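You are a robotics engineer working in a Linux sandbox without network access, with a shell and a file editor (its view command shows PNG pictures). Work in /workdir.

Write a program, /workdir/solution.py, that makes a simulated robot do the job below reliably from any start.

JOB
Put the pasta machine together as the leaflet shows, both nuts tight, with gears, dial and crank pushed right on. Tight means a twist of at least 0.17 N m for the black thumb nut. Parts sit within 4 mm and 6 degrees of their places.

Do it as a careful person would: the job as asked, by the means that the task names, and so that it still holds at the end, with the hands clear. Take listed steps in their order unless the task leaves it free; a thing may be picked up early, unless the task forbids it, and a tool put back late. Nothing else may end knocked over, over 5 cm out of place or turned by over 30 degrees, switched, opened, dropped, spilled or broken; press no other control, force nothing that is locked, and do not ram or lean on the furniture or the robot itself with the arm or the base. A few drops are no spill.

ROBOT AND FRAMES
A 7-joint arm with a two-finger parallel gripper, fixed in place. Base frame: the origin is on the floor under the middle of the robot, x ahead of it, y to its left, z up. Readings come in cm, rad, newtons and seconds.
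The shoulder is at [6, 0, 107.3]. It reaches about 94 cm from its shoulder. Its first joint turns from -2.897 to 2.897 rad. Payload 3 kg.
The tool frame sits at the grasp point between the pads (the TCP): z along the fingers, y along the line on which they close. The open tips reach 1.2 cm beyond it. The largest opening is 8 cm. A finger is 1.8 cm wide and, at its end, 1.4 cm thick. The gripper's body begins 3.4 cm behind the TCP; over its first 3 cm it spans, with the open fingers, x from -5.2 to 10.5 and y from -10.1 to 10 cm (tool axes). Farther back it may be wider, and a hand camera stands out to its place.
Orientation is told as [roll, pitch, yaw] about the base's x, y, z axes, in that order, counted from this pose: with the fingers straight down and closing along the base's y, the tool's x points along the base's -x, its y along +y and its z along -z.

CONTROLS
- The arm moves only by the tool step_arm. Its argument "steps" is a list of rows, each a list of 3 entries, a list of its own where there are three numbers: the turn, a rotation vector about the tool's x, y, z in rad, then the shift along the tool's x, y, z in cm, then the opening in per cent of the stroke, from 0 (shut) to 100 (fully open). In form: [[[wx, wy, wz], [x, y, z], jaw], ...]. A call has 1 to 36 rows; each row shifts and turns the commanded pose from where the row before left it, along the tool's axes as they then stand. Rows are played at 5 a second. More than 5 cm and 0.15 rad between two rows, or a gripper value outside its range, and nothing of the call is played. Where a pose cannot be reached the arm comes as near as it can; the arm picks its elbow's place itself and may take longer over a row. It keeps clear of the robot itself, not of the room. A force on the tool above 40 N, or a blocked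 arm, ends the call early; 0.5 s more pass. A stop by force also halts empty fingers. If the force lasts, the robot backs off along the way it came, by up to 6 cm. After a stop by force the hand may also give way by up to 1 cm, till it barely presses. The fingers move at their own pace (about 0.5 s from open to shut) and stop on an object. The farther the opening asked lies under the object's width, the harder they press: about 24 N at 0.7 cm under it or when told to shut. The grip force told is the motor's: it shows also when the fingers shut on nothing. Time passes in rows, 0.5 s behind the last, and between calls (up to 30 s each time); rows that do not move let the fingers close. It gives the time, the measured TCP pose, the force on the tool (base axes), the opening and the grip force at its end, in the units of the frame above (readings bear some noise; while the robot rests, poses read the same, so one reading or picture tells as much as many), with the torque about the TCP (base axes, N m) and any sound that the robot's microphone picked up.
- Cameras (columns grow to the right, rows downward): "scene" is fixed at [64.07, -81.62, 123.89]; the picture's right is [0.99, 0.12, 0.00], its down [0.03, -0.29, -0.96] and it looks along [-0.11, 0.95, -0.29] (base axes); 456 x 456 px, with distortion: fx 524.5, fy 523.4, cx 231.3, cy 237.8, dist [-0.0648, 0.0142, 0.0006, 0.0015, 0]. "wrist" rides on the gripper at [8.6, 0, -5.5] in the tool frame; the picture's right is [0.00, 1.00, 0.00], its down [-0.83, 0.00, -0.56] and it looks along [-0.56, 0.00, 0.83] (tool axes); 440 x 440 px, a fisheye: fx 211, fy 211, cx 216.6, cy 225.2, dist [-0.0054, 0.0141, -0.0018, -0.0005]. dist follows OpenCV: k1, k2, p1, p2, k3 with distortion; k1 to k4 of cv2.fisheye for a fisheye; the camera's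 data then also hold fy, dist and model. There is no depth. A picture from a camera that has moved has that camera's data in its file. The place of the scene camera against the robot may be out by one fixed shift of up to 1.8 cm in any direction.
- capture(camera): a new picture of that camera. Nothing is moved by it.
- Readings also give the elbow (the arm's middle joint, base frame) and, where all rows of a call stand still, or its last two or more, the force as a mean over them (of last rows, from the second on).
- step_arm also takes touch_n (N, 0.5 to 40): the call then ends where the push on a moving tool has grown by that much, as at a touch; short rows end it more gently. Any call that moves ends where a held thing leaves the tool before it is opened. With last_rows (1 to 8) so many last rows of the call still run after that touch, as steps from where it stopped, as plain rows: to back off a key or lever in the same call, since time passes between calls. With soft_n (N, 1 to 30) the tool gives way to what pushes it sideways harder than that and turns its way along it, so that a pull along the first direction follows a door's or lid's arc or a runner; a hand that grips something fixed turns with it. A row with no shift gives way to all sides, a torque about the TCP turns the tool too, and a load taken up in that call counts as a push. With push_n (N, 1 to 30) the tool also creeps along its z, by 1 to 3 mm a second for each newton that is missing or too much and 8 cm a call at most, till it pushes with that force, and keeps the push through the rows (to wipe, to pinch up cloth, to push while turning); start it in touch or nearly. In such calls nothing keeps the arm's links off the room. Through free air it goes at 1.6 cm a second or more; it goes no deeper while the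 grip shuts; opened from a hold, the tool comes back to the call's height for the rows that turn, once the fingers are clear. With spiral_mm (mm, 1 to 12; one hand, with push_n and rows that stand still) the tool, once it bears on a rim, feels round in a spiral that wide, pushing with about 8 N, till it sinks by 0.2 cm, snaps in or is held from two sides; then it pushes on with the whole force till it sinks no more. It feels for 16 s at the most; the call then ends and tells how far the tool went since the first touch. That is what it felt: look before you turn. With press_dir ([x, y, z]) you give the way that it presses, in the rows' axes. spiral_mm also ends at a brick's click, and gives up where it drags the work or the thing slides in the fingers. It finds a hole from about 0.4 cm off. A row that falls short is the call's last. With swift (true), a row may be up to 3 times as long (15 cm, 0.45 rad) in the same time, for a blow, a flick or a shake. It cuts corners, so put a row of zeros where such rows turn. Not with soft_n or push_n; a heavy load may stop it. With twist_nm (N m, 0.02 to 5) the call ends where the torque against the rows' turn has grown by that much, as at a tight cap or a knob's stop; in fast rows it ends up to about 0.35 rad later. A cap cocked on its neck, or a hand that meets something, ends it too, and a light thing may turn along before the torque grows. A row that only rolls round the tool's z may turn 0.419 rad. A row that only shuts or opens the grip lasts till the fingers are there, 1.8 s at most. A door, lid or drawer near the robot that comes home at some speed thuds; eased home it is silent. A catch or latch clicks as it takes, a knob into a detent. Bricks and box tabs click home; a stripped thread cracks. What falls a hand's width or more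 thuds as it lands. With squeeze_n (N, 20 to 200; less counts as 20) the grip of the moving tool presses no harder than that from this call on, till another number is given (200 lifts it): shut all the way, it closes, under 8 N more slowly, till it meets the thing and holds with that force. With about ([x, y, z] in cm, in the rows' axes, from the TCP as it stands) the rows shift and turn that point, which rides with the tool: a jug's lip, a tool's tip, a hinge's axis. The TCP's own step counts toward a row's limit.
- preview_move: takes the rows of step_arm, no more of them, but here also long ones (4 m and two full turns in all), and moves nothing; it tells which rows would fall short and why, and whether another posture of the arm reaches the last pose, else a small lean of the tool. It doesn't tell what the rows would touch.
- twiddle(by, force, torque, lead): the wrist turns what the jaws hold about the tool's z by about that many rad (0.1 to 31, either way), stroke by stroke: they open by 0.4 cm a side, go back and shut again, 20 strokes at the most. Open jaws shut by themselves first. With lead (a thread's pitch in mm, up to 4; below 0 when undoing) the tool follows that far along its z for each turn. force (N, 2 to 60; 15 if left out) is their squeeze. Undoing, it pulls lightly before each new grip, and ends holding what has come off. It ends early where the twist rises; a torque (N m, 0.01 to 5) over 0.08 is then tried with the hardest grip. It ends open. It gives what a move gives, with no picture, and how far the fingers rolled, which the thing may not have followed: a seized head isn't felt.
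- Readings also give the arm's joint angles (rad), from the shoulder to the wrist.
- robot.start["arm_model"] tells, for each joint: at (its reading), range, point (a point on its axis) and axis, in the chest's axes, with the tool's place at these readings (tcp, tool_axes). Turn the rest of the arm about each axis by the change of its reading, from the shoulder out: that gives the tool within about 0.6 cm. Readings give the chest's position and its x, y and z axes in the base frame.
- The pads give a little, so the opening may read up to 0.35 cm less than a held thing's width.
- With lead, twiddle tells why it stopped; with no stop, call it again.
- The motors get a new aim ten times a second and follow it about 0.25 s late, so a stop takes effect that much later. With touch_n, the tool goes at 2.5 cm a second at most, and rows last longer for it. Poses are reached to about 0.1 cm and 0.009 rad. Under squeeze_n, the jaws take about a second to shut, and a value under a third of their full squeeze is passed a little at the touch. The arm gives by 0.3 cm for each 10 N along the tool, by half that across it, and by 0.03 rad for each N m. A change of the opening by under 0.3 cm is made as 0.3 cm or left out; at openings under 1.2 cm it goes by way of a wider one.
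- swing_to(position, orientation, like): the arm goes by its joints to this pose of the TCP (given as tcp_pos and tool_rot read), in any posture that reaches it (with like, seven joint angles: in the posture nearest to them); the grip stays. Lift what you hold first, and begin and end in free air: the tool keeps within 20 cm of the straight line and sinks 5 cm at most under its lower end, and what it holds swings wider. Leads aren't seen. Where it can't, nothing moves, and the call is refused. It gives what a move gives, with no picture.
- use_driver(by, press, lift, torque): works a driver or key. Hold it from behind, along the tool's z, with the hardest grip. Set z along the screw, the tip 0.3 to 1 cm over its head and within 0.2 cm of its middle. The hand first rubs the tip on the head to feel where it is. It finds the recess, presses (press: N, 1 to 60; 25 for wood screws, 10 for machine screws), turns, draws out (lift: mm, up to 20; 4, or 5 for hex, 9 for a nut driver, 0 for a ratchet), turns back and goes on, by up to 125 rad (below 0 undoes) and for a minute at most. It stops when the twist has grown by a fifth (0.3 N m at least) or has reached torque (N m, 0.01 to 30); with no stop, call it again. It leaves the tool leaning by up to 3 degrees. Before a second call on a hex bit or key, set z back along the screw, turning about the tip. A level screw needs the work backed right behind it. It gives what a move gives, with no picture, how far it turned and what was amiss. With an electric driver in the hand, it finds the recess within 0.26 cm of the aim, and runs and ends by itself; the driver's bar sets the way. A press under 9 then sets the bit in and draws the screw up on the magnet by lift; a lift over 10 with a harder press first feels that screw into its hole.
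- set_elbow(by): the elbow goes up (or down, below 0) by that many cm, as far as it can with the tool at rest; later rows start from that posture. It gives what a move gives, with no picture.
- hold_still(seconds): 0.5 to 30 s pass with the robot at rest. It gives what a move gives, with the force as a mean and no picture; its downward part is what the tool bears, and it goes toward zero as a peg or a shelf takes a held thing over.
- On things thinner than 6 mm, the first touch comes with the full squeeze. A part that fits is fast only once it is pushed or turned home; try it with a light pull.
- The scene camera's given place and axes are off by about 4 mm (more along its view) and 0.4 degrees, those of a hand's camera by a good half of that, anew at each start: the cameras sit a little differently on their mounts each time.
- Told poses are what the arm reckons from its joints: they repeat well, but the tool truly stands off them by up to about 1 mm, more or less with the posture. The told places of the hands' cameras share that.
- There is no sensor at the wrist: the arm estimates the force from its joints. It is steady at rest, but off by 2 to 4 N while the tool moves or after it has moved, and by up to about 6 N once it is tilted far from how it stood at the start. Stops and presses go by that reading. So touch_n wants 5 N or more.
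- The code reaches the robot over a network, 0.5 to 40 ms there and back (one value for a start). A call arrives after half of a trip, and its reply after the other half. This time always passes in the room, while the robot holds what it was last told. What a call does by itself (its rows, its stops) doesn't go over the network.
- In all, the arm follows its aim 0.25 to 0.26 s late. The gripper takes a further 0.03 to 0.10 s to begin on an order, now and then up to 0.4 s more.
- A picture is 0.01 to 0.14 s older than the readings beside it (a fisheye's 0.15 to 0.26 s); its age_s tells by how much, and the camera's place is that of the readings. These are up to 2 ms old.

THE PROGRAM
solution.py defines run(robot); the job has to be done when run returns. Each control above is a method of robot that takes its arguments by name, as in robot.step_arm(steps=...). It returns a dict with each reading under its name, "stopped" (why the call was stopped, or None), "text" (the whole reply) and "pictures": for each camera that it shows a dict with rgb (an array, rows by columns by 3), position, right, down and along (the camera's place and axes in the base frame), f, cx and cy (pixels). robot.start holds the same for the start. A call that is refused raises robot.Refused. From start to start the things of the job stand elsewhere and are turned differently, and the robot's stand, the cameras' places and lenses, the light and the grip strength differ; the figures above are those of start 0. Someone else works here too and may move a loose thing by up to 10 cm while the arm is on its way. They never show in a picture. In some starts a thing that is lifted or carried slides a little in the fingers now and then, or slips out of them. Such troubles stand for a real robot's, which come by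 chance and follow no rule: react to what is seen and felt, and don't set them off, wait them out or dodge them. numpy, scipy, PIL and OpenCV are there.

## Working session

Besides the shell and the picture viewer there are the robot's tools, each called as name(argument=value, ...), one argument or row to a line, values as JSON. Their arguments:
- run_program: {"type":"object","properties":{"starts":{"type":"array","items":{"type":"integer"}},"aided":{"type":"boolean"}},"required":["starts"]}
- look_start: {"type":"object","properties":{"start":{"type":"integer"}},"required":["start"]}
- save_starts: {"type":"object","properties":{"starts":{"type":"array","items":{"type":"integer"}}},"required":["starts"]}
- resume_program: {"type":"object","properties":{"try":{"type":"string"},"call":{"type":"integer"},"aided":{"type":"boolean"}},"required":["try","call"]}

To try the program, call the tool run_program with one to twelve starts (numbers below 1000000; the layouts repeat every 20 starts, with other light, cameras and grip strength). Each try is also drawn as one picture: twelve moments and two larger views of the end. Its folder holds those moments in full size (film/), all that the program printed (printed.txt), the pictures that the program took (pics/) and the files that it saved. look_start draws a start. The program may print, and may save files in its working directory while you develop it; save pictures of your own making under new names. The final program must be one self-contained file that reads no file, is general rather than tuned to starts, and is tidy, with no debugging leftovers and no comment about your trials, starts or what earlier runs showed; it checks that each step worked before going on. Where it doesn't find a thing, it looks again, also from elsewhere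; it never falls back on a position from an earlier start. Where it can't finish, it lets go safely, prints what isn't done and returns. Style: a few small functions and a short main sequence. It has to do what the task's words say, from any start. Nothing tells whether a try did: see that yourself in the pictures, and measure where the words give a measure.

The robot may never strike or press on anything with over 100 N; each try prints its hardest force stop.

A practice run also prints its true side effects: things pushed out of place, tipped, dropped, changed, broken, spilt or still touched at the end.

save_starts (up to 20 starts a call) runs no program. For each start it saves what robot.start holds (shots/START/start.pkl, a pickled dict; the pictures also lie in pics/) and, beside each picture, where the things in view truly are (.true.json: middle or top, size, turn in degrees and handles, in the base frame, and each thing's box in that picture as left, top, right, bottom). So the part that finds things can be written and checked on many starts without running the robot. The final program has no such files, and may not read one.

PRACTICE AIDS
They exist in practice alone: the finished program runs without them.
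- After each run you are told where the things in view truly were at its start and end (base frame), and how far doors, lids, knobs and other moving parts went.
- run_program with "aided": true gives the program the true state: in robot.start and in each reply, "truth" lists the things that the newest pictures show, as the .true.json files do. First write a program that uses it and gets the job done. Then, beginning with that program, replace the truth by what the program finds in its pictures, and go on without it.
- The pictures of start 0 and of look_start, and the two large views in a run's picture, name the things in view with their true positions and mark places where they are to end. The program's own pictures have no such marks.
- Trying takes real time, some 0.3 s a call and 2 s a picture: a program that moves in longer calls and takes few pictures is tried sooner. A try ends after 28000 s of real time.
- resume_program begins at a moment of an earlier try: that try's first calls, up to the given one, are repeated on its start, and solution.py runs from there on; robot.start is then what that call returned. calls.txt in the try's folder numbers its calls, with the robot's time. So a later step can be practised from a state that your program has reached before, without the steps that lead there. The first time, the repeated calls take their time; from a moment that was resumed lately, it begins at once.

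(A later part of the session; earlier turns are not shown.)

run_program(
  starts=[605,700,702,706,707,711,712,717,719,705,713,703],
)

```text
start 605: the program ran to its end; ended at 1819 s after 620 calls; force stops 0; side effects: none; picture: runs/043_start605/film.png
truly, at the start (base frame, cm): pasta machine frame middle [48.5, 34.2, 80.6], turned -63.0 degrees; lower bearing middle [13.7, 55.1, 76.5], turned -108.0 degrees; upper bearing middle [22.6, 66.7, 76.5], turned -117.0 degrees; roller wiper middle [34.4, 61.4, 76.4], turned -40.0 degrees; pasta roller middle [78.8, 17.3, 76.9], turned -133.0 degrees; brass gear middle [61.2, 10.2, 76.9], turned 132.0 degrees; lower bearing middle [27.6, 40.7, 76.5], turned 173.0 degrees; upper bearing middle [32.0, 59.4, 76.5], turned -116.0 degrees; roller wiper middle [37.6, 65.2, 76.4], turned -40.0 degrees; pasta roller middle [83.1, 21.6, 76.9], turned -133.0 degrees; brass gear middle [65.5, 5.9, 76.9], turned 132.0 degrees; thickness dial middle [18.2, 50.1, 77.2], turned 138.0 degrees; pasta crank middle [22.6, 58.7, 76.9], turned -130.0 degrees; roller cover middle [71.4, 12.7, 76.4], turned -45.0 degrees; feed hopper middle [75.4, 39.4, 77.2], turned 137.0 degrees; flour catcher middle [58.7, 52.3, 76.6], turned -45.0 degrees
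truly, at the end (base frame, cm): pasta machine frame middle [48.2, 33.6, 80.6], turned -64.0 degrees; lower bearing middle [51.7, 26.6, 80.7], turned 116.0 degrees; upper bearing middle [51.7, 26.5, 83.2], turned 116.0 degrees; pasta roller middle [47.0, 32.8, 81.9], turned -153.0 degrees; brass gear middle [53.7, 25.4, 81.9], turned -153.0 degrees; lower bearing middle [44.7, 40.5, 80.7], turned -64.0 degrees; upper bearing middle [44.7, 40.5, 83.2], turned -64.0 degrees; roller wiper middle [46.6, 32.8, 79.4], turned -64.0 degrees; pasta roller middle [49.4, 34.0, 81.9], turned -153.0 degrees; brass gear middle [51.3, 24.3, 81.9], turned 27.0 degrees; thickness dial middle [44.9, 43.1, 81.9], turned 27.0 degrees; pasta crank middle [41.4, 43.9, 79.4], turned 101.0 degrees; roller cover middle [48.2, 33.7, 84.8], turned -63.0 degrees; feed hopper middle [48.2, 33.7, 86.2], turned 117.0 degrees; flour catcher middle [47.9, 33.4, 77.0], turned -64.0 degrees; black thumb nut middle [48.0, 24.8, 85.8], turned -24.0 degrees
Setback: the wiper is not seated
Setback: the part has slipped out of the fingers
Setback: the part has slipped out of the fingers
The pasta machine is put together.

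start 700: the program ran to its end; ended at 1664 s after 586 calls; force stops 0; side effects: none; picture: runs/043_start700/film.png
truly, at the start (base frame, cm): pasta machine frame middle [43.6, 44.3, 80.6], turned -36.0 degrees; lower bearing middle [5.7, 61.2, 76.3], turned -179.0 degrees; upper bearing middle [24.6, 79.1, 76.5], turned 132.0 degrees; roller wiper middle [31.0, 69.1, 76.4], turned -46.0 degrees; pasta roller middle [74.4, 24.2, 76.9], turned -138.0 degrees; brass gear middle [56.2, 18.6, 76.9], turned 127.0 degrees; lower bearing middle [21.2, 47.8, 76.5], turned 69.0 degrees; upper bearing middle [30.5, 58.1, 76.5], turned -46.0 degrees; roller wiper middle [34.6, 72.6, 76.4], turned -46.0 degrees; pasta roller middle [79.0, 28.0, 76.9], turned -138.0 degrees; brass gear middle [60.1, 14.0, 76.9], turned 127.0 degrees; thickness dial middle [13.7, 59.7, 77.2], turned 130.0 degrees; pasta crank middle [19.0, 67.7, 76.9], turned -136.0 degrees; roller cover middle [66.6, 20.3, 76.4], turned -50.0 degrees; feed hopper middle [63.3, 47.7, 77.2], turned -45.0 degrees; flour catcher middle [51.6, 59.4, 76.6], turned -45.0 degrees
truly, at the end (base frame, cm): pasta machine frame middle [43.5, 44.2, 80.6], turned -36.0 degrees; lower bearing middle [49.9, 39.6, 80.7], turned 144.0 degrees; upper bearing middle [37.2, 48.7, 83.2], turned 144.0 degrees; pasta roller middle [42.8, 43.0, 81.9], turned -126.0 degrees; brass gear middle [52.0, 39.7, 81.9], turned -126.0 degrees; lower bearing middle [37.2, 48.8, 80.7], turned 144.0 degrees; upper bearing middle [49.9, 39.6, 83.2], turned -36.0 degrees; roller wiper middle [42.4, 42.8, 79.4], turned -35.0 degrees; pasta roller middle [44.3, 45.3, 81.9], turned -126.0 degrees; brass gear middle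 [50.6, 37.5, 81.9], turned 54.0 degrees; thickness dial middle [36.2, 51.2, 81.9], turned 54.0 degrees; pasta crank middle [32.7, 50.2, 79.4], turned 94.0 degrees; roller cover middle [43.4, 44.2, 84.8], turned -36.0 degrees; feed hopper middle [43.5, 44.2, 86.2], turned -36.0 degrees; flour catcher middle [43.4, 44.0, 77.0], turned -36.0 degrees; black thumb nut middle [47.5, 36.3, 85.8], turned -171.0 degrees
Setback: the wiper is not seated
The pasta machine is put together.

start 702: the program ran to its end; ended at 1599 s after 565 calls; force stops 0; side effects: none; picture: runs/043_start702/film.png
truly, at the start (base frame, cm): pasta machine frame middle [37.0, 32.5, 80.6], turned -21.0 degrees; lower bearing middle [18.3, 54.2, 76.5], turned -176.0 degrees; upper bearing middle [13.1, 71.2, 76.5], turned 134.0 degrees; roller wiper middle [22.6, 61.5, 76.4], turned -45.0 degrees; pasta roller middle [69.7, 13.5, 76.9], turned -146.0 degrees; brass gear middle [51.0, 10.5, 76.9], turned 119.0 degrees; lower bearing middle [10.5, 44.5, 76.5], turned -96.0 degrees; upper bearing middle [22.3, 50.6, 76.5], turned -45.0 degrees; roller wiper middle [26.2, 65.1, 76.4], turned -45.0 degrees; pasta roller middle [74.8, 16.6, 76.9], turned -146.0 degrees; brass gear middle [54.1, 5.4, 76.9], turned 119.0 degrees; thickness dial middle [5.4, 51.9, 77.2], turned 133.0 degrees; pasta crank middle [10.6, 60.0, 76.9], turned -135.0 degrees; roller cover middle [61.4, 10.7, 76.4], turned -58.0 degrees; feed hopper middle [56.2, 40.7, 77.2], turned -45.0 degrees; flour catcher middle [44.5, 52.3, 76.6], turned -45.0 degrees
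truly, at the end (base frame, cm): pasta machine frame middle [36.9, 32.4, 80.6], turned -21.0 degrees; lower bearing middle [44.2, 29.5, 80.7], turned 159.0 degrees; upper bearing middle [44.2, 29.6, 83.2], turned -21.0 degrees; pasta roller middle [36.6, 31.1, 81.9], turned -111.0 degrees; lower bearing middle [29.6, 35.2, 80.7], turned 158.0 degrees; upper bearing middle [29.6, 35.2, 83.2], turned -22.0 degrees; pasta roller middle [37.4, 33.6, 81.9], turned -111.0 degrees; thickness dial middle [28.1, 37.2, 81.9], turned 69.0 degrees; pasta crank middle [24.9, 35.4, 79.4], turned 107.0 degrees; roller cover middle [36.9, 32.4, 84.8], turned -21.0 degrees; feed hopper middle [36.9, 32.4, 86.2], turned -21.0 degrees; flour catcher middle [36.9, 32.1, 77.0], turned -21.0 degrees; black thumb nut middle [42.7, 25.7, 85.8], turned -52.0 degrees; black thumb nut middle [31.1, 39.0, 85.8], turned 82.0 degrees; first pasta machine board middle [15.9, 57.6, 75.5], turned -45.0 degrees; third pasta machine board middle [49.8, 47.0, 74.9], turned -45.0 degrees
Setback: the wiper is not seated
The pasta machine is put together.

start 706: the program ran to its end; ended at 1985 s after 690 calls; force stops 0; side effects: none; picture: runs/043_start706/film.png
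truly, at the start (base frame, cm): pasta machine frame middle [52.6, 38.1, 80.6], turned -62.0 degrees; lower bearing middle [37.5, 57.7, 76.5], turned 168.0 degrees; upper bearing middle [31.5, 75.1, 76.5], turned 169.0 degrees; roller wiper middle [40.3, 65.1, 76.4], turned -45.0 degrees; pasta roller middle [82.7, 21.3, 76.9], turned -133.0 degrees; brass gear middle [65.1, 14.1, 76.9], turned 132.0 degrees; lower bearing middle [29.5, 44.6, 76.5], turned -112.0 degrees; upper bearing middle [14.4, 57.9, 76.4], turned 88.0 degrees; roller wiper middle [43.8, 68.6, 76.4], turned -45.0 degrees; pasta roller middle [87.0, 25.5, 76.9], turned -133.0 degrees; brass gear middle [69.4, 9.9, 76.9], turned 132.0 degrees; thickness dial middle [23.1, 55.4, 77.2], turned 130.0 degrees; pasta crank middle [28.3, 63.5, 76.9], turned -135.0 degrees; roller cover middle [75.3, 16.7, 76.4], turned -45.0 degrees; feed hopper middle [73.9, 44.2, 77.2], turned -45.0 degrees; flour catcher middle [62.2, 55.9, 76.6], turned -45.0 degrees
truly, at the end (base frame, cm): pasta machine frame middle [52.5, 38.0, 80.6], turned -62.0 degrees; lower bearing middle [56.2, 31.0, 80.7], turned -62.0 degrees; upper bearing middle [48.9, 44.9, 83.2], turned 118.0 degrees; pasta roller middle [51.3, 37.2, 81.9], turned -152.0 degrees; brass gear middle [58.2, 30.2, 81.9], turned -152.0 degrees; lower bearing middle [48.9, 44.9, 80.7], turned -62.0 degrees; upper bearing middle [56.2, 31.0, 83.2], turned -62.0 degrees; pasta roller middle [53.8, 38.5, 81.9], turned -152.0 degrees; brass gear middle [55.7, 28.9, 81.9], turned -152.0 degrees; thickness dial middle [49.1, 47.5, 81.9], turned 28.0 degrees; pasta crank middle [45.5, 48.2, 79.4], turned 131.0 degrees; roller cover middle [52.6, 38.0,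 84.8], turned -62.0 degrees; feed hopper middle [52.6, 38.0, 86.2], turned -62.0 degrees; flour catcher middle [52.3, 37.9, 77.0], turned -62.0 degrees; black thumb nut middle [52.5, 29.2, 85.8], turned -107.0 degrees; black thumb nut middle [52.5, 46.8, 85.8], turned 65.0 degrees
Setback: the lower bearing has moved
Setback: the hopper is not seated
Setback: the part has slipped out of the fingers
Setback: the gear is not in the fingers
Setback: the gear is not in the fingers
The pasta machine is put together.

start 707: the program ran to its end; ended at 1553 s after 533 calls; force stops 0; side effects: none; picture: runs/043_start707/film.png
truly, at the start (base frame, cm): pasta machine frame middle [52.9, 40.0, 80.6], turned -49.0 degrees; lower bearing middle [22.0, 52.7, 76.5], turned 28.0 degrees; upper bearing middle [32.0, 62.3, 76.5], turned -45.0 degrees; roller wiper middle [36.2, 69.3, 76.4], turned -45.0 degrees; pasta roller middle [80.2, 25.7, 76.9], turned -134.0 degrees; brass gear middle [62.6, 18.6, 76.9], turned 131.0 degrees; lower bearing middle [29.1, 51.7, 76.5], turned -45.0 degrees; upper bearing middle [35.8, 58.4, 76.5], turned -45.0 degrees; roller wiper middle [39.8, 72.8, 76.4], turned -45.0 degrees; pasta roller middle [84.5, 29.9, 76.9], turned -134.0 degrees; brass gear middle [66.8, 14.4, 76.9], turned 131.0 degrees; thickness dial middle [19.0, 59.7, 77.2], turned 135.0 degrees; pasta crank middle [24.2, 67.8, 76.9], turned -135.0 degrees; roller cover middle [72.8, 21.1, 76.4], turned -45.0 degrees; feed hopper middle [70.4, 47.7, 77.2], turned -45.0 degrees; flour catcher middle [58.7, 59.4, 76.6], turned -45.0 degrees
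truly, at the end (base frame, cm): pasta machine frame middle [52.6, 40.0, 80.6], turned -49.0 degrees; lower bearing middle [57.8, 34.1, 80.7], turned -49.0 degrees; upper bearing middle [57.8, 34.1, 83.2], turned 131.0 degrees; pasta roller middle [51.7, 39.0, 81.9], turned -139.0 degrees; lower bearing middle [47.5, 45.9, 80.7], turned 130.0 degrees; upper bearing middle [47.5, 45.9, 83.2], turned 130.0 degrees; pasta roller middle [53.7, 40.8, 81.9], turned -139.0 degrees; thickness dial middle [47.1, 48.4, 81.9], turned 41.0 degrees; pasta crank middle [43.5, 48.3, 79.4], turned 94.0 degrees; roller cover middle [52.6, 40.0, 84.8], turned -49.0 degrees; feed hopper middle [52.6, 40.1, 86.2], turned -49.0 degrees; flour catcher middle [52.5, 39.8, 77.0], turned -49.0 degrees; black thumb nut middle [54.7, 31.4, 85.8], turned -73.0 degrees; black thumb nut middle [50.6, 48.6, 85.8], turned 115.0 degrees; first pasta machine board middle [29.5, 65.5, 75.5], turned -45.0 degrees; third pasta machine board middle [64.0, 54.1, 74.9], turned -45.0 degrees
The pasta machine is put together.

start 711: the program ran to its end; ended at 1819 s after 611 calls; force stops 0; side effects: none; picture: runs/043_start711/film.png
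truly, at the start (base frame, cm): pasta machine frame middle [34.3, 32.9, 80.6], turned -62.0 degrees; lower bearing middle [16.4, 47.0, 76.5], turned 46.0 degrees; upper bearing middle [19.0, 52.9, 76.5], turned 41.0 degrees; roller wiper middle [23.8, 62.5, 76.4], turned -47.0 degrees; pasta roller middle [71.2, 13.7, 76.9], turned -159.0 degrees; brass gear middle [52.2, 14.9, 76.9], turned 106.0 degrees; lower bearing middle [16.0, 38.0, 75.3], turned 59.0 degrees; upper bearing middle [14.0, 69.9, 76.5], turned -175.0 degrees; roller wiper middle [27.4, 65.9, 76.4], turned -47.0 degrees; pasta roller middle [76.9, 15.6, 76.9], turned -159.0 degrees; brass gear middle [54.2, 9.3, 76.9], turned 106.0 degrees; thickness dial middle [6.2, 53.5, 77.2], turned 127.0 degrees; pasta crank middle [11.7, 61.4, 76.9], turned -137.0 degrees; roller cover middle [62.5, 12.8, 76.4], turned -71.0 degrees; feed hopper middle [56.2, 40.7, 77.2], turned -45.0 degrees; flour catcher middle [44.5, 52.3, 76.6], turned -45.0 degrees
truly, at the end (base frame, cm): pasta machine frame middle [34.3, 32.8, 80.6], turned -62.0 degrees; lower bearing middle [30.7, 39.7, 80.7], turned 117.0 degrees; upper bearing middle [30.7, 39.7, 83.2], turned 117.0 degrees; pasta roller middle [33.2, 32.0, 81.9], turned 28.0 degrees; lower bearing middle [38.0, 25.9, 80.7], turned -62.0 degrees; upper bearing middle [38.0, 25.9, 83.2], turned 118.0 degrees; roller wiper middle [32.7, 32.0, 79.4], turned -62.0 degrees; pasta roller middle [35.5, 33.4, 81.9], turned -152.0 degrees; thickness dial middle [30.8, 42.3, 81.9], turned 28.0 degrees; pasta crank middle [27.3, 43.0, 79.4], turned 125.0 degrees; roller cover middle [34.4, 32.8, 84.8], turned -62.0 degrees; feed hopper middle [34.4, 32.8, 86.2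], turned -62.0 degrees; flour catcher middle [34.1, 32.7, 77.0], turned -62.0 degrees; black thumb nut middle [34.3, 24.0, 85.8], turned -175.0 degrees; black thumb nut middle [34.3, 41.6, 85.8], turned 116.0 degrees; first pasta machine board middle [17.1, 59.0, 75.5], turned -47.0 degrees
The pasta machine is put together.

start 712: the program ran to its end; ended at 1914 s after 680 calls; force stops 0; side effects: none; picture: runs/043_start712/film.png
truly, at the start (base frame, cm): pasta machine frame middle [39.7, 39.4, 80.6], turned -30.0 degrees; lower bearing middle [11.7, 54.5, 76.5], turned -44.0 degrees; upper bearing middle [-2.7, 62.2, 76.5], turned 59.0 degrees; roller wiper middle [22.6, 68.4, 76.4], turned -44.0 degrees; pasta roller middle [65.2, 24.6, 76.9], turned -133.0 degrees; brass gear middle [47.6, 17.4, 76.9], turned 132.0 degrees; lower bearing middle [11.5, 48.7, 76.5], turned -35.0 degrees; upper bearing middle [20.5, 53.3, 76.5], turned -160.0 degrees; roller wiper middle [26.0, 71.9, 76.4], turned -44.0 degrees; pasta roller middle [69.4, 28.8, 76.9], turned -133.0 degrees; brass gear middle [51.8, 13.2, 76.9], turned 132.0 degrees; thickness dial middle [5.4, 58.6, 77.2], turned 133.0 degrees; pasta crank middle [10.5, 66.7, 76.9], turned -134.0 degrees; roller cover middle [57.7, 20.0, 76.4], turned -45.0 degrees; feed hopper middle [56.2, 47.7, 77.2], turned -45.0 degrees; flour catcher middle [44.5, 59.4, 76.6], turned -45.0 degrees
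truly, at the end (base frame, cm): pasta machine frame middle [39.5, 39.1, 80.6], turned -29.0 degrees; lower bearing middle [46.3, 35.3, 80.7], turned 151.0 degrees; upper bearing middle [32.7, 42.9, 83.2], turned -30.0 degrees; pasta roller middle [39.0, 37.9, 81.9], turned -119.0 degrees; brass gear middle [48.5, 35.5, 81.9], turned -120.0 degrees; lower bearing middle [32.7, 42.9, 80.7], turned -30.0 degrees; upper bearing middle [46.3, 35.3, 83.2], turned -29.0 degrees; roller wiper middle [38.6, 37.6, 79.4], turned -29.0 degrees; pasta roller middle [40.2, 40.2, 81.9], turned -120.0 degrees; brass gear middle [47.3, 33.2, 81.9], turned 60.0 degrees; thickness dial middle [31.4, 45.2, 81.9], turned 61.0 degrees; pasta crank middle [28.1, 43.9, 79.4], turned 104.0 degrees; roller cover middle [39.5, 39.1, 84.8], turned -29.0 degrees; feed hopper middle [39.5, 39.1, 86.2], turned -29.0 degrees; flour catcher middle [39.4, 38.8, 77.0], turned -29.0 degrees; black thumb nut middle [44.3, 31.7, 85.8], turned -149.0 degrees
Setback: the wiper is not seated
Setback: the part has slipped out of the fingers
Setback: the part has slipped out of the fingers
Setback: the part has slipped out of the fingers
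Setback: the upper bearing can't be gripped as it lies
Setback: the part has slipped out of the fingers
The pasta machine is put together.

start 717: the program ran to its end; ended at 2330 s after 779 calls; force stops 0; side effects: none; picture: runs/043_start717/film.png
truly, at the start (base frame, cm): pasta machine frame middle [36.2, 40.7, 80.6], turned -44.0 degrees; lower bearing middle [2.6, 65.8, 76.5], turned -102.0 degrees; upper bearing middle [18.7, 63.8, 76.5], turned -40.0 degrees; roller wiper middle [22.3, 71.2, 76.4], turned -40.0 degrees; pasta roller middle [66.1, 24.2, 76.9], turned -137.0 degrees; brass gear middle [48.1, 18.4, 76.9], turned 128.0 degrees; lower bearing middle [13.7, 53.4, 76.5], turned 177.0 degrees; upper bearing middle [24.8, 60.6, 76.5], turned 41.0 degrees; roller wiper middle [25.5, 75.0, 76.4], turned -40.0 degrees; pasta roller middle [70.7, 28.2, 76.9], turned -137.0 degrees; brass gear middle [52.0, 13.8, 76.9], turned 128.0 degrees; thickness dial middle [6.0, 60.1, 77.2], turned 137.0 degrees; pasta crank middle [10.5, 68.6, 76.9], turned -130.0 degrees; roller cover middle [58.4, 20.2, 76.4], turned -49.0 degrees; feed hopper middle [56.2, 47.7, 77.2], turned -45.0 degrees; flour catcher middle [44.5, 59.4, 76.6], turned -45.0 degrees
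truly, at the end (base frame, cm): pasta machine frame middle [36.2, 40.7, 80.6], turned -44.0 degrees; lower bearing middle [41.9, 35.2, 80.7], turned 136.0 degrees; upper bearing middle [41.9, 35.2, 83.2], turned -44.0 degrees; pasta roller middle [35.4, 39.6, 81.9], turned 46.0 degrees; brass gear middle [44.0, 35.0, 81.9], turned -134.0 degrees; lower bearing middle [30.7, 46.1, 80.7], turned -45.0 degrees; upper bearing middle [30.7, 46.1, 83.2], turned 135.0 degrees; roller wiper middle [35.0, 39.4, 79.4], turned -44.0 degrees; pasta roller middle [37.2, 41.6, 81.9], turned -134.0 degrees; brass gear middle [42.2, 32.9, 81.9], turned 45.0 degrees; thickness dial middle [30.1, 48.6, 81.9], turned 46.0 degrees; pasta crank middle [26.5, 48.2, 79.4], turned 130.0 degrees; roller cover middle [36.3, 40.6, 84.8], turned -44.0 degrees; feed hopper middle [36.3, 40.6, 86.2], turned -44.0 degrees; flour catcher middle [36.0, 40.4, 77.0], turned -44.0 degrees; black thumb nut middle [33.5, 49.0, 85.8], turned 84.0 degrees
Setback: the gear has moved
Setback: the part has slipped out of the fingers
Setback: the gear can't be gripped as it lies
Setback: the gear is not in the fingers
Setback: the gear is not in the fingers
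Setback: the gear is not in the fingers
Setback: the gear is not in the fingers
Setback: the gear is not in the fingers
Setback: the gear is not in the fingers
The pasta machine is put together.

start 719: the program ran to its end; ended at 1824 s after 613 calls; force stops 0; side effects: none; picture: runs/043_start719/film.png
truly, at the start (base frame, cm): pasta machine frame middle [33.3, 40.4, 80.6], turned -48.0 degrees; lower bearing middle [-0.1, 52.4, 76.5], turned 115.0 degrees; upper bearing middle [7.1, 58.4, 76.5], turned 117.0 degrees; roller wiper middle [16.0, 68.8, 76.4], turned -44.0 degrees; pasta roller middle [57.6, 23.7, 76.9], turned -133.0 degrees; brass gear middle [40.1, 16.4, 76.9], turned 132.0 degrees; lower bearing middle [8.2, 52.5, 76.5], turned 138.0 degrees; upper bearing middle [15.9, 57.9, 76.5], turned -44.0 degrees; roller wiper middle [19.5, 72.5, 76.4], turned -44.0 degrees; pasta roller middle [61.8, 28.0, 76.9], turned -133.0 degrees; brass gear middle [44.3, 12.2, 76.9], turned 132.0 degrees; thickness dial middle [-1.0, 58.8, 77.2], turned 131.0 degrees; pasta crank middle [4.0, 67.0, 76.9], turned -134.0 degrees; roller cover middle [50.2, 19.1, 76.4], turned -45.0 degrees; feed hopper middle [51.9, 47.5, 77.2], turned 130.0 degrees; flour catcher middle [37.5, 59.4, 76.6], turned -45.0 degrees
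truly, at the end (base frame, cm): pasta machine frame middle [33.3, 40.4, 80.6], turned -48.0 degrees; lower bearing middle [38.6, 34.5, 80.7], turned -48.0 degrees; upper bearing middle [38.6, 34.5, 83.2], turned -48.0 degrees; pasta roller middle [32.4, 39.4, 81.9], turned 42.0 degrees; brass gear middle [40.8, 34.1, 81.9], turned -138.0 degrees; lower bearing middle [28.2, 46.2, 80.7], turned 132.0 degrees; upper bearing middle [28.2, 46.2, 83.2], turned 132.0 degrees; pasta roller middle [34.4, 41.2, 81.9], turned -138.0 degrees; brass gear middle [38.8, 32.3, 81.9], turned 42.0 degrees; thickness dial middle [27.7, 48.7, 81.9], turned 42.0 degrees; pasta crank middle [24.1, 48.6, 79.4], turned 125.0 degrees; roller cover middle [33.4, 40.4, 84.8], turned -48.0 degrees; feed hopper middle [33.4, 40.3, 86.2], turned 132.0 degrees; flour catcher middle [33.2, 40.2, 77.0], turned -48.0 degrees; black thumb nut middle [31.2, 48.9, 85.8], turned 173.0 degrees; black thumb nut middle [35.5, 31.8, 85.8], turned -172.0 degrees
Setback: the lower bearing does not sit in the fingers as it should
Setback: the gear has moved
Setback: the part has slipped out of the fingers
The pasta machine is put together.

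start 705: the program ran to its end; ended at 2328 s after 800 calls; force stops 0; side effects: none; picture: runs/043_start705/film.png
truly, at the start (base frame, cm): pasta machine frame middle [48.5, 34.2, 80.6], turned -63.0 degrees; lower bearing middle [13.7, 55.1, 76.5], turned -108.0 degrees; upper bearing middle [22.6, 66.7, 76.5], turned -117.0 degrees; roller wiper middle [34.4, 61.4, 76.4], turned -40.0 degrees; pasta roller middle [78.8, 17.3, 76.9], turned -133.0 degrees; brass gear middle [61.2, 10.2, 76.9], turned 132.0 degrees; lower bearing middle [27.6, 40.7, 76.5], turned 173.0 degrees; upper bearing middle [32.0, 59.4, 76.5], turned -116.0 degrees; roller wiper middle [37.6, 65.2, 76.4], turned -40.0 degrees; pasta roller middle [83.1, 21.6, 76.9], turned -133.0 degrees; brass gear middle [65.5, 5.9, 76.9], turned 132.0 degrees; thickness dial middle [18.2, 50.1, 77.2], turned 138.0 degrees; pasta crank middle [22.6, 58.7, 76.9], turned -130.0 degrees; roller cover middle [71.4, 12.7, 76.4], turned -45.0 degrees; feed hopper middle [75.4, 39.4, 77.2], turned 137.0 degrees; flour catcher middle [58.7, 52.3, 76.6], turned -45.0 degrees
truly, at the end (base frame, cm): pasta machine frame middle [48.2, 34.3, 80.6], turned -64.0 degrees; lower bearing middle [51.7, 27.2, 80.7], turned 116.0 degrees; upper bearing middle [51.7, 27.2, 83.2], turned 116.0 degrees; pasta roller middle [47.0, 33.5, 81.9], turned -154.0 degrees; brass gear middle [53.7, 26.3, 81.9], turned -154.0 degrees; lower bearing middle [44.8, 41.3, 80.7], turned -65.0 degrees; upper bearing middle [44.8, 41.3, 83.2], turned -65.0 degrees; pasta roller middle [49.5, 34.8, 81.9], turned -154.0 degrees; brass gear middle [51.2, 25.0, 81.9], turned -154.0 degrees; thickness dial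 middle [45.1, 43.9, 82.0], turned 26.0 degrees; pasta crank middle [41.5, 44.7, 79.4], turned 80.0 degrees; roller cover middle [48.3, 34.4, 84.8], turned -64.0 degrees; feed hopper middle [48.3, 34.4, 86.2], turned 116.0 degrees; flour catcher middle [48.0, 34.2, 77.0], turned -64.0 degrees; black thumb nut middle [48.0, 25.5, 85.8], turned -27.0 degrees; black thumb nut middle [48.5, 43.1, 85.8], turned 81.0 degrees
Setback: the part has slipped out of the fingers
Setback: the part has slipped out of the fingers
Setback: the gear is not in the fingers
Setback: the gear is not in the fingers
Setback: the gear is not in the fingers
Setback: the gear is not in the fingers
Setback: the gear is not in the fingers
Setback: the gear does not go in
Setback: the part has slipped out of the fingers
Setback: the part has slipped out of the fingers
The pasta machine is put together.

start 713: the program ran to its end; ended at 2650 s after 1110 calls; force stops 0; side effects: none; picture: runs/043_start713/film.png
truly, at the start (base frame, cm): pasta machine frame middle [65.3, 5.9, 80.6], turned -92.0 degrees; lower bearing middle [54.5, 30.2, 76.5], turned -90.0 degrees; upper bearing middle [51.7, 25.6, 76.4], turned 97.0 degrees; roller wiper middle [75.1, 33.9, 76.4], turned -90.0 degrees; pasta roller middle [73.7, -30.8, 76.9], turned -180.0 degrees; brass gear middle [56.4, -23.0, 76.9], turned 85.0 degrees; lower bearing middle [66.9, 28.3, 76.5], turned 88.0 degrees; upper bearing middle [81.4, 44.0, 76.5], turned 88.0 degrees; roller wiper middle [80.1, 33.9, 76.4], turned -90.0 degrees; pasta roller middle [79.7, -31.0, 76.9], turned -180.0 degrees; brass gear middle [56.3, -29.0, 76.9], turned 85.0 degrees; thickness dial middle [56.1, 39.1, 77.2],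 turned 85.0 degrees; pasta crank middle [65.5, 41.2, 76.9], turned -180.0 degrees; roller cover middle [65.3, -28.6, 76.4], turned -91.0 degrees; feed hopper middle [83.5, -6.0, 77.2], turned -90.0 degrees; flour catcher middle [83.5, 10.5, 76.6], turned -90.0 degrees
truly, at the end (base frame, cm): pasta machine frame middle [65.1, 6.0, 80.6], turned -92.0 degrees; lower bearing middle [54.4, 30.2, 76.5], turned -90.0 degrees; upper bearing middle [51.6, 25.6, 76.2], turned 96.0 degrees; roller wiper middle [67.6, 8.3, 78.8], turned -74.0 degrees; pasta roller middle [73.7, -30.8, 76.9], turned -180.0 degrees; brass gear middle [56.4, -23.0, 76.9], turned 85.0 degrees; lower bearing middle [67.1, 28.6, 76.5], turned -93.0 degrees; upper bearing middle [81.3, 44.0, 76.5], turned 88.0 degrees; roller wiper middle [63.3, 6.0, 79.4], turned -92.0 degrees; pasta roller middle [79.7, -31.0, 76.9], turned -180.0 degrees; brass gear middle [56.3, -29.0, 76.9], turned 85.0 degrees; thickness dial middle [56.1, 39.1, 77.2], turned 88.0 degrees; pasta crank middle [65.5, 41.2, 76.9], turned -180.0 degrees; roller cover middle [65.3, -28.6, 76.4], turned -91.0 degrees; feed hopper middle [83.5, -6.0, 77.2], turned -90.0 degrees; flour catcher middle [64.8, 5.9, 77.0], turned -92.0 degrees
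Setback: the part has slipped out of the fingers
Setback: the wiper is not in the fingers
Setback: the wiper is not in the fingers
Setback: the wiper has moved
Setback: the wiper is not seated
Setback: the wiper is not seated
Setback: the wiper is not seated
Setback: the part has slipped out of the fingers
Setback: the wiper is not where it was
Setback: the wiper is not in sight
Setback: the wiper is not in the fingers
Setback: the wiper is not in the fingers
Setback: the wiper is not where it was
Setback: the wiper is not in the fingers
Setback: the wiper is not in the fingers
Setback: the lower bearing does not go in
Setback: the lower bearing does not go in
Setback: the lower bearing does not go in
Setback: the lower bearing does not go in
Setback: the lower bearing does not go in
Setback: the lower bearing does not go in
Setback: the lower bearing does not go in
Setback: the lower bearing does not go in
Setback: the lower bearing does not go in
Setback: the lower bearing does not go in
Setback: the lower bearing does not go in
Setback: the lower bearing does not go in
Not done: mounting the lower bearing, mounting the lower bearing, mounting the roller, mounting the roller, mounting the upper bearing, mounting the upper bearing, mounting the cover, mounting the thumb nut, mounting the thumb nut, mounting the hopper, mounting the gear, mounting the gear, mounting the dial, mounting the crank, checking the hopper, checking the gear, checking the gear, checking the dial, checking the crank

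start 703: the program ran to its end; ended at 1596 s after 551 calls; force stops 0; side effects: none; picture: runs/043_start703/film.png
truly, at the start (base frame, cm): pasta machine frame middle [51.8, 31.6, 80.6], turned -45.0 degrees; lower bearing middle [27.2, 49.9, 76.5], turned -37.0 degrees; upper bearing middle [12.2, 56.2, 76.5], turned -24.0 degrees; roller wiper middle [36.1, 65.1, 76.4], turned -37.0 degrees; pasta roller middle [80.7, 16.0, 76.9], turned -141.0 degrees; brass gear middle [62.3, 11.3, 76.9], turned 124.0 degrees; lower bearing middle [31.6, 46.6, 76.5], turned -37.0 degrees; upper bearing middle [33.4, 57.4, 76.5], turned -43.0 degrees; roller wiper middle [39.2, 69.1, 76.4], turned -37.0 degrees; pasta roller middle [85.4, 19.7, 76.9], turned -141.0 degrees; brass gear middle [65.9, 6.5, 76.9], turned 124.0 degrees; thickness dial middle [20.4, 53.1, 77.2], turned 146.0 degrees; pasta crank middle [24.5, 61.9, 76.9], turned -127.0 degrees; roller cover middle [72.7, 12.5, 76.4], turned -53.0 degrees; feed hopper middle [70.4, 40.7, 77.2], turned -45.0 degrees; flour catcher middle [58.7, 52.3, 76.6], turned -45.0 degrees
truly, at the end (base frame, cm): pasta machine frame middle [51.7, 31.6, 80.6], turned -45.0 degrees; lower bearing middle [57.3, 26.1, 80.7], turned 135.0 degrees; upper bearing middle [57.3, 26.1, 83.2], turned 135.0 degrees; pasta roller middle [50.9, 30.6, 81.9], turned -135.0 degrees; lower bearing middle [46.2, 37.2, 80.7], turned 134.0 degrees; upper bearing middle [46.2, 37.2, 83.2], turned -46.0 degrees; pasta roller middle [52.7, 32.6, 81.9], turned -135.0 degrees; thickness dial middle [45.7, 39.7, 81.9], turned 45.0 degrees; pasta crank middle [42.1, 39.4, 79.4], turned 125.0 degrees; roller cover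 middle [51.7, 31.6, 84.8], turned -45.0 degrees; feed hopper middle [51.7, 31.7, 86.2], turned -45.0 degrees; flour catcher middle [51.6, 31.4, 77.0], turned -45.0 degrees; black thumb nut middle [54.3, 23.2, 85.8], turned -18.0 degrees; black thumb nut middle [49.1, 40.0, 85.8], turned -82.0 degrees; first pasta machine board middle [30.1, 60.4, 75.5], turned -37.0 degrees; third pasta machine board middle [64.0, 47.0, 74.9], turned -45.0 degrees
Setback: the part has slipped out of the fingers
The pasta machine is put together.
```

```bash
cd /workdir && cmp solution.py dev/final_043.py && echo same && wc -l solution.py && ls runs | tail -15
```

```text
same
1553 solution.py
040_start613
041_start500
042_start500
043_start605
043_start700
043_start702
043_start703
043_start705
043_start706
043_start707
043_start711
043_start712
043_start713
043_start717
043_start719
```

View /workdir/runs/043_start713/film.png

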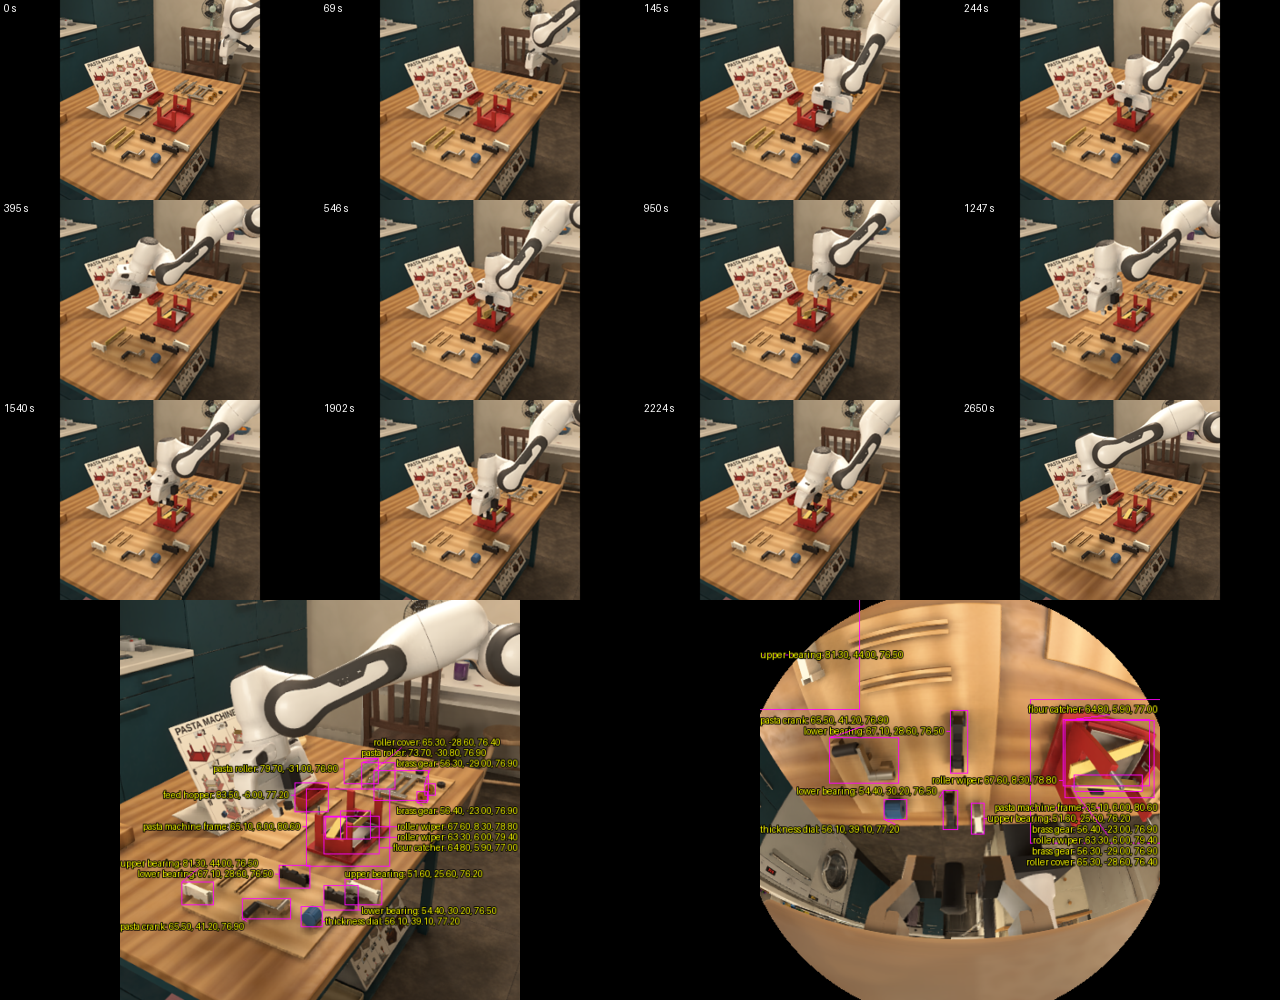

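```bash
cd /workdir && cat dev/w1.py && cat runs/043_start713/printed.txt | head -40 && ls runs/043_start702 && ls runs/043_start702/pics | tail -20
```

```text
import cv2,glob,sys,numpy as np,json
def last(run,idx):
    fs=sorted(glob.glob(f'runs/{run}/pics/*_wrist.png'),key=lambda f:int(f.split('/')[-1].split('_')[0]))
    return [fs[i] for i in idx]
ims=[]
for s in (603,608,609,613,615,618,614,616):
    # last 10 looks: hopper, gear, gear, dial, crank (2 each)
    f=last(f'039_start{s}',[-7])[0]; im=cv2.imread(f)[40:300,90:350]; im=cv2.resize(im,(390,390),interpolation=cv2.INTER_CUBIC); cv2.putText(im,f'{s} '+f.split('/')[-1][:3],(5,20),0,.6,(0,255,255),2); ims.append(im)
cv2.imwrite('v/a.png',np.vstack([np.hstack(ims[:4]),np.hstack(ims[4:])]))
Setback: the part has slipped out of the fingers
Setback: the wiper is not in the fingers
Setback: the wiper is not in the fingers
Setback: the wiper has moved
Setback: the wiper is not seated
Setback: the wiper is not seated
Setback: the wiper is not seated
Setback: the part has slipped out of the fingers
Setback: the wiper is not where it was
Setback: the wiper is not in sight
Setback: the wiper is not in the fingers
Setback: the wiper is not in the fingers
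Setback: the wiper is not where it was
Setback: the wiper is not in the fingers
Setback: the wiper is not in the fingers
Setback: the lower bearing does not go in
Setback: the lower bearing does not go in
Setback: the lower bearing does not go in
Setback: the lower bearing does not go in
Setback: the lower bearing does not go in
Setback: the lower bearing does not go in
Setback: the lower bearing does not go in
Setback: the lower bearing does not go in
Setback: the lower bearing does not go in
Setback: the lower bearing does not go in
Setback: the lower bearing does not go in
Setback: the lower bearing does not go in
Not done: mounting the lower bearing, mounting the lower bearing, mounting the roller, mounting the roller, mounting the upper bearing, mounting the upper bearing, mounting the cover, mounting the thumb nut, mounting the thumb nut, mounting the hopper, mounting the gear, mounting the gear, mounting the dial, mounting the crank, checking the hopper, checking the gear, checking the gear, checking the dial, checking the crank
calls.txt
film
film.png
pics
printed.txt
solution.py
593_wrist.json
593_wrist.png
595_wrist.json
595_wrist.png
597_wrist.json
597_wrist.png
599_wrist.json
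599_wrist.png
601_wrist.json
601_wrist.png
603_wrist.json
603_wrist.png
605_wrist.json
605_wrist.png
607_wrist.json
607_wrist.png
615_wrist.json
615_wrist.png
618_wrist.json
618_wrist.png
```

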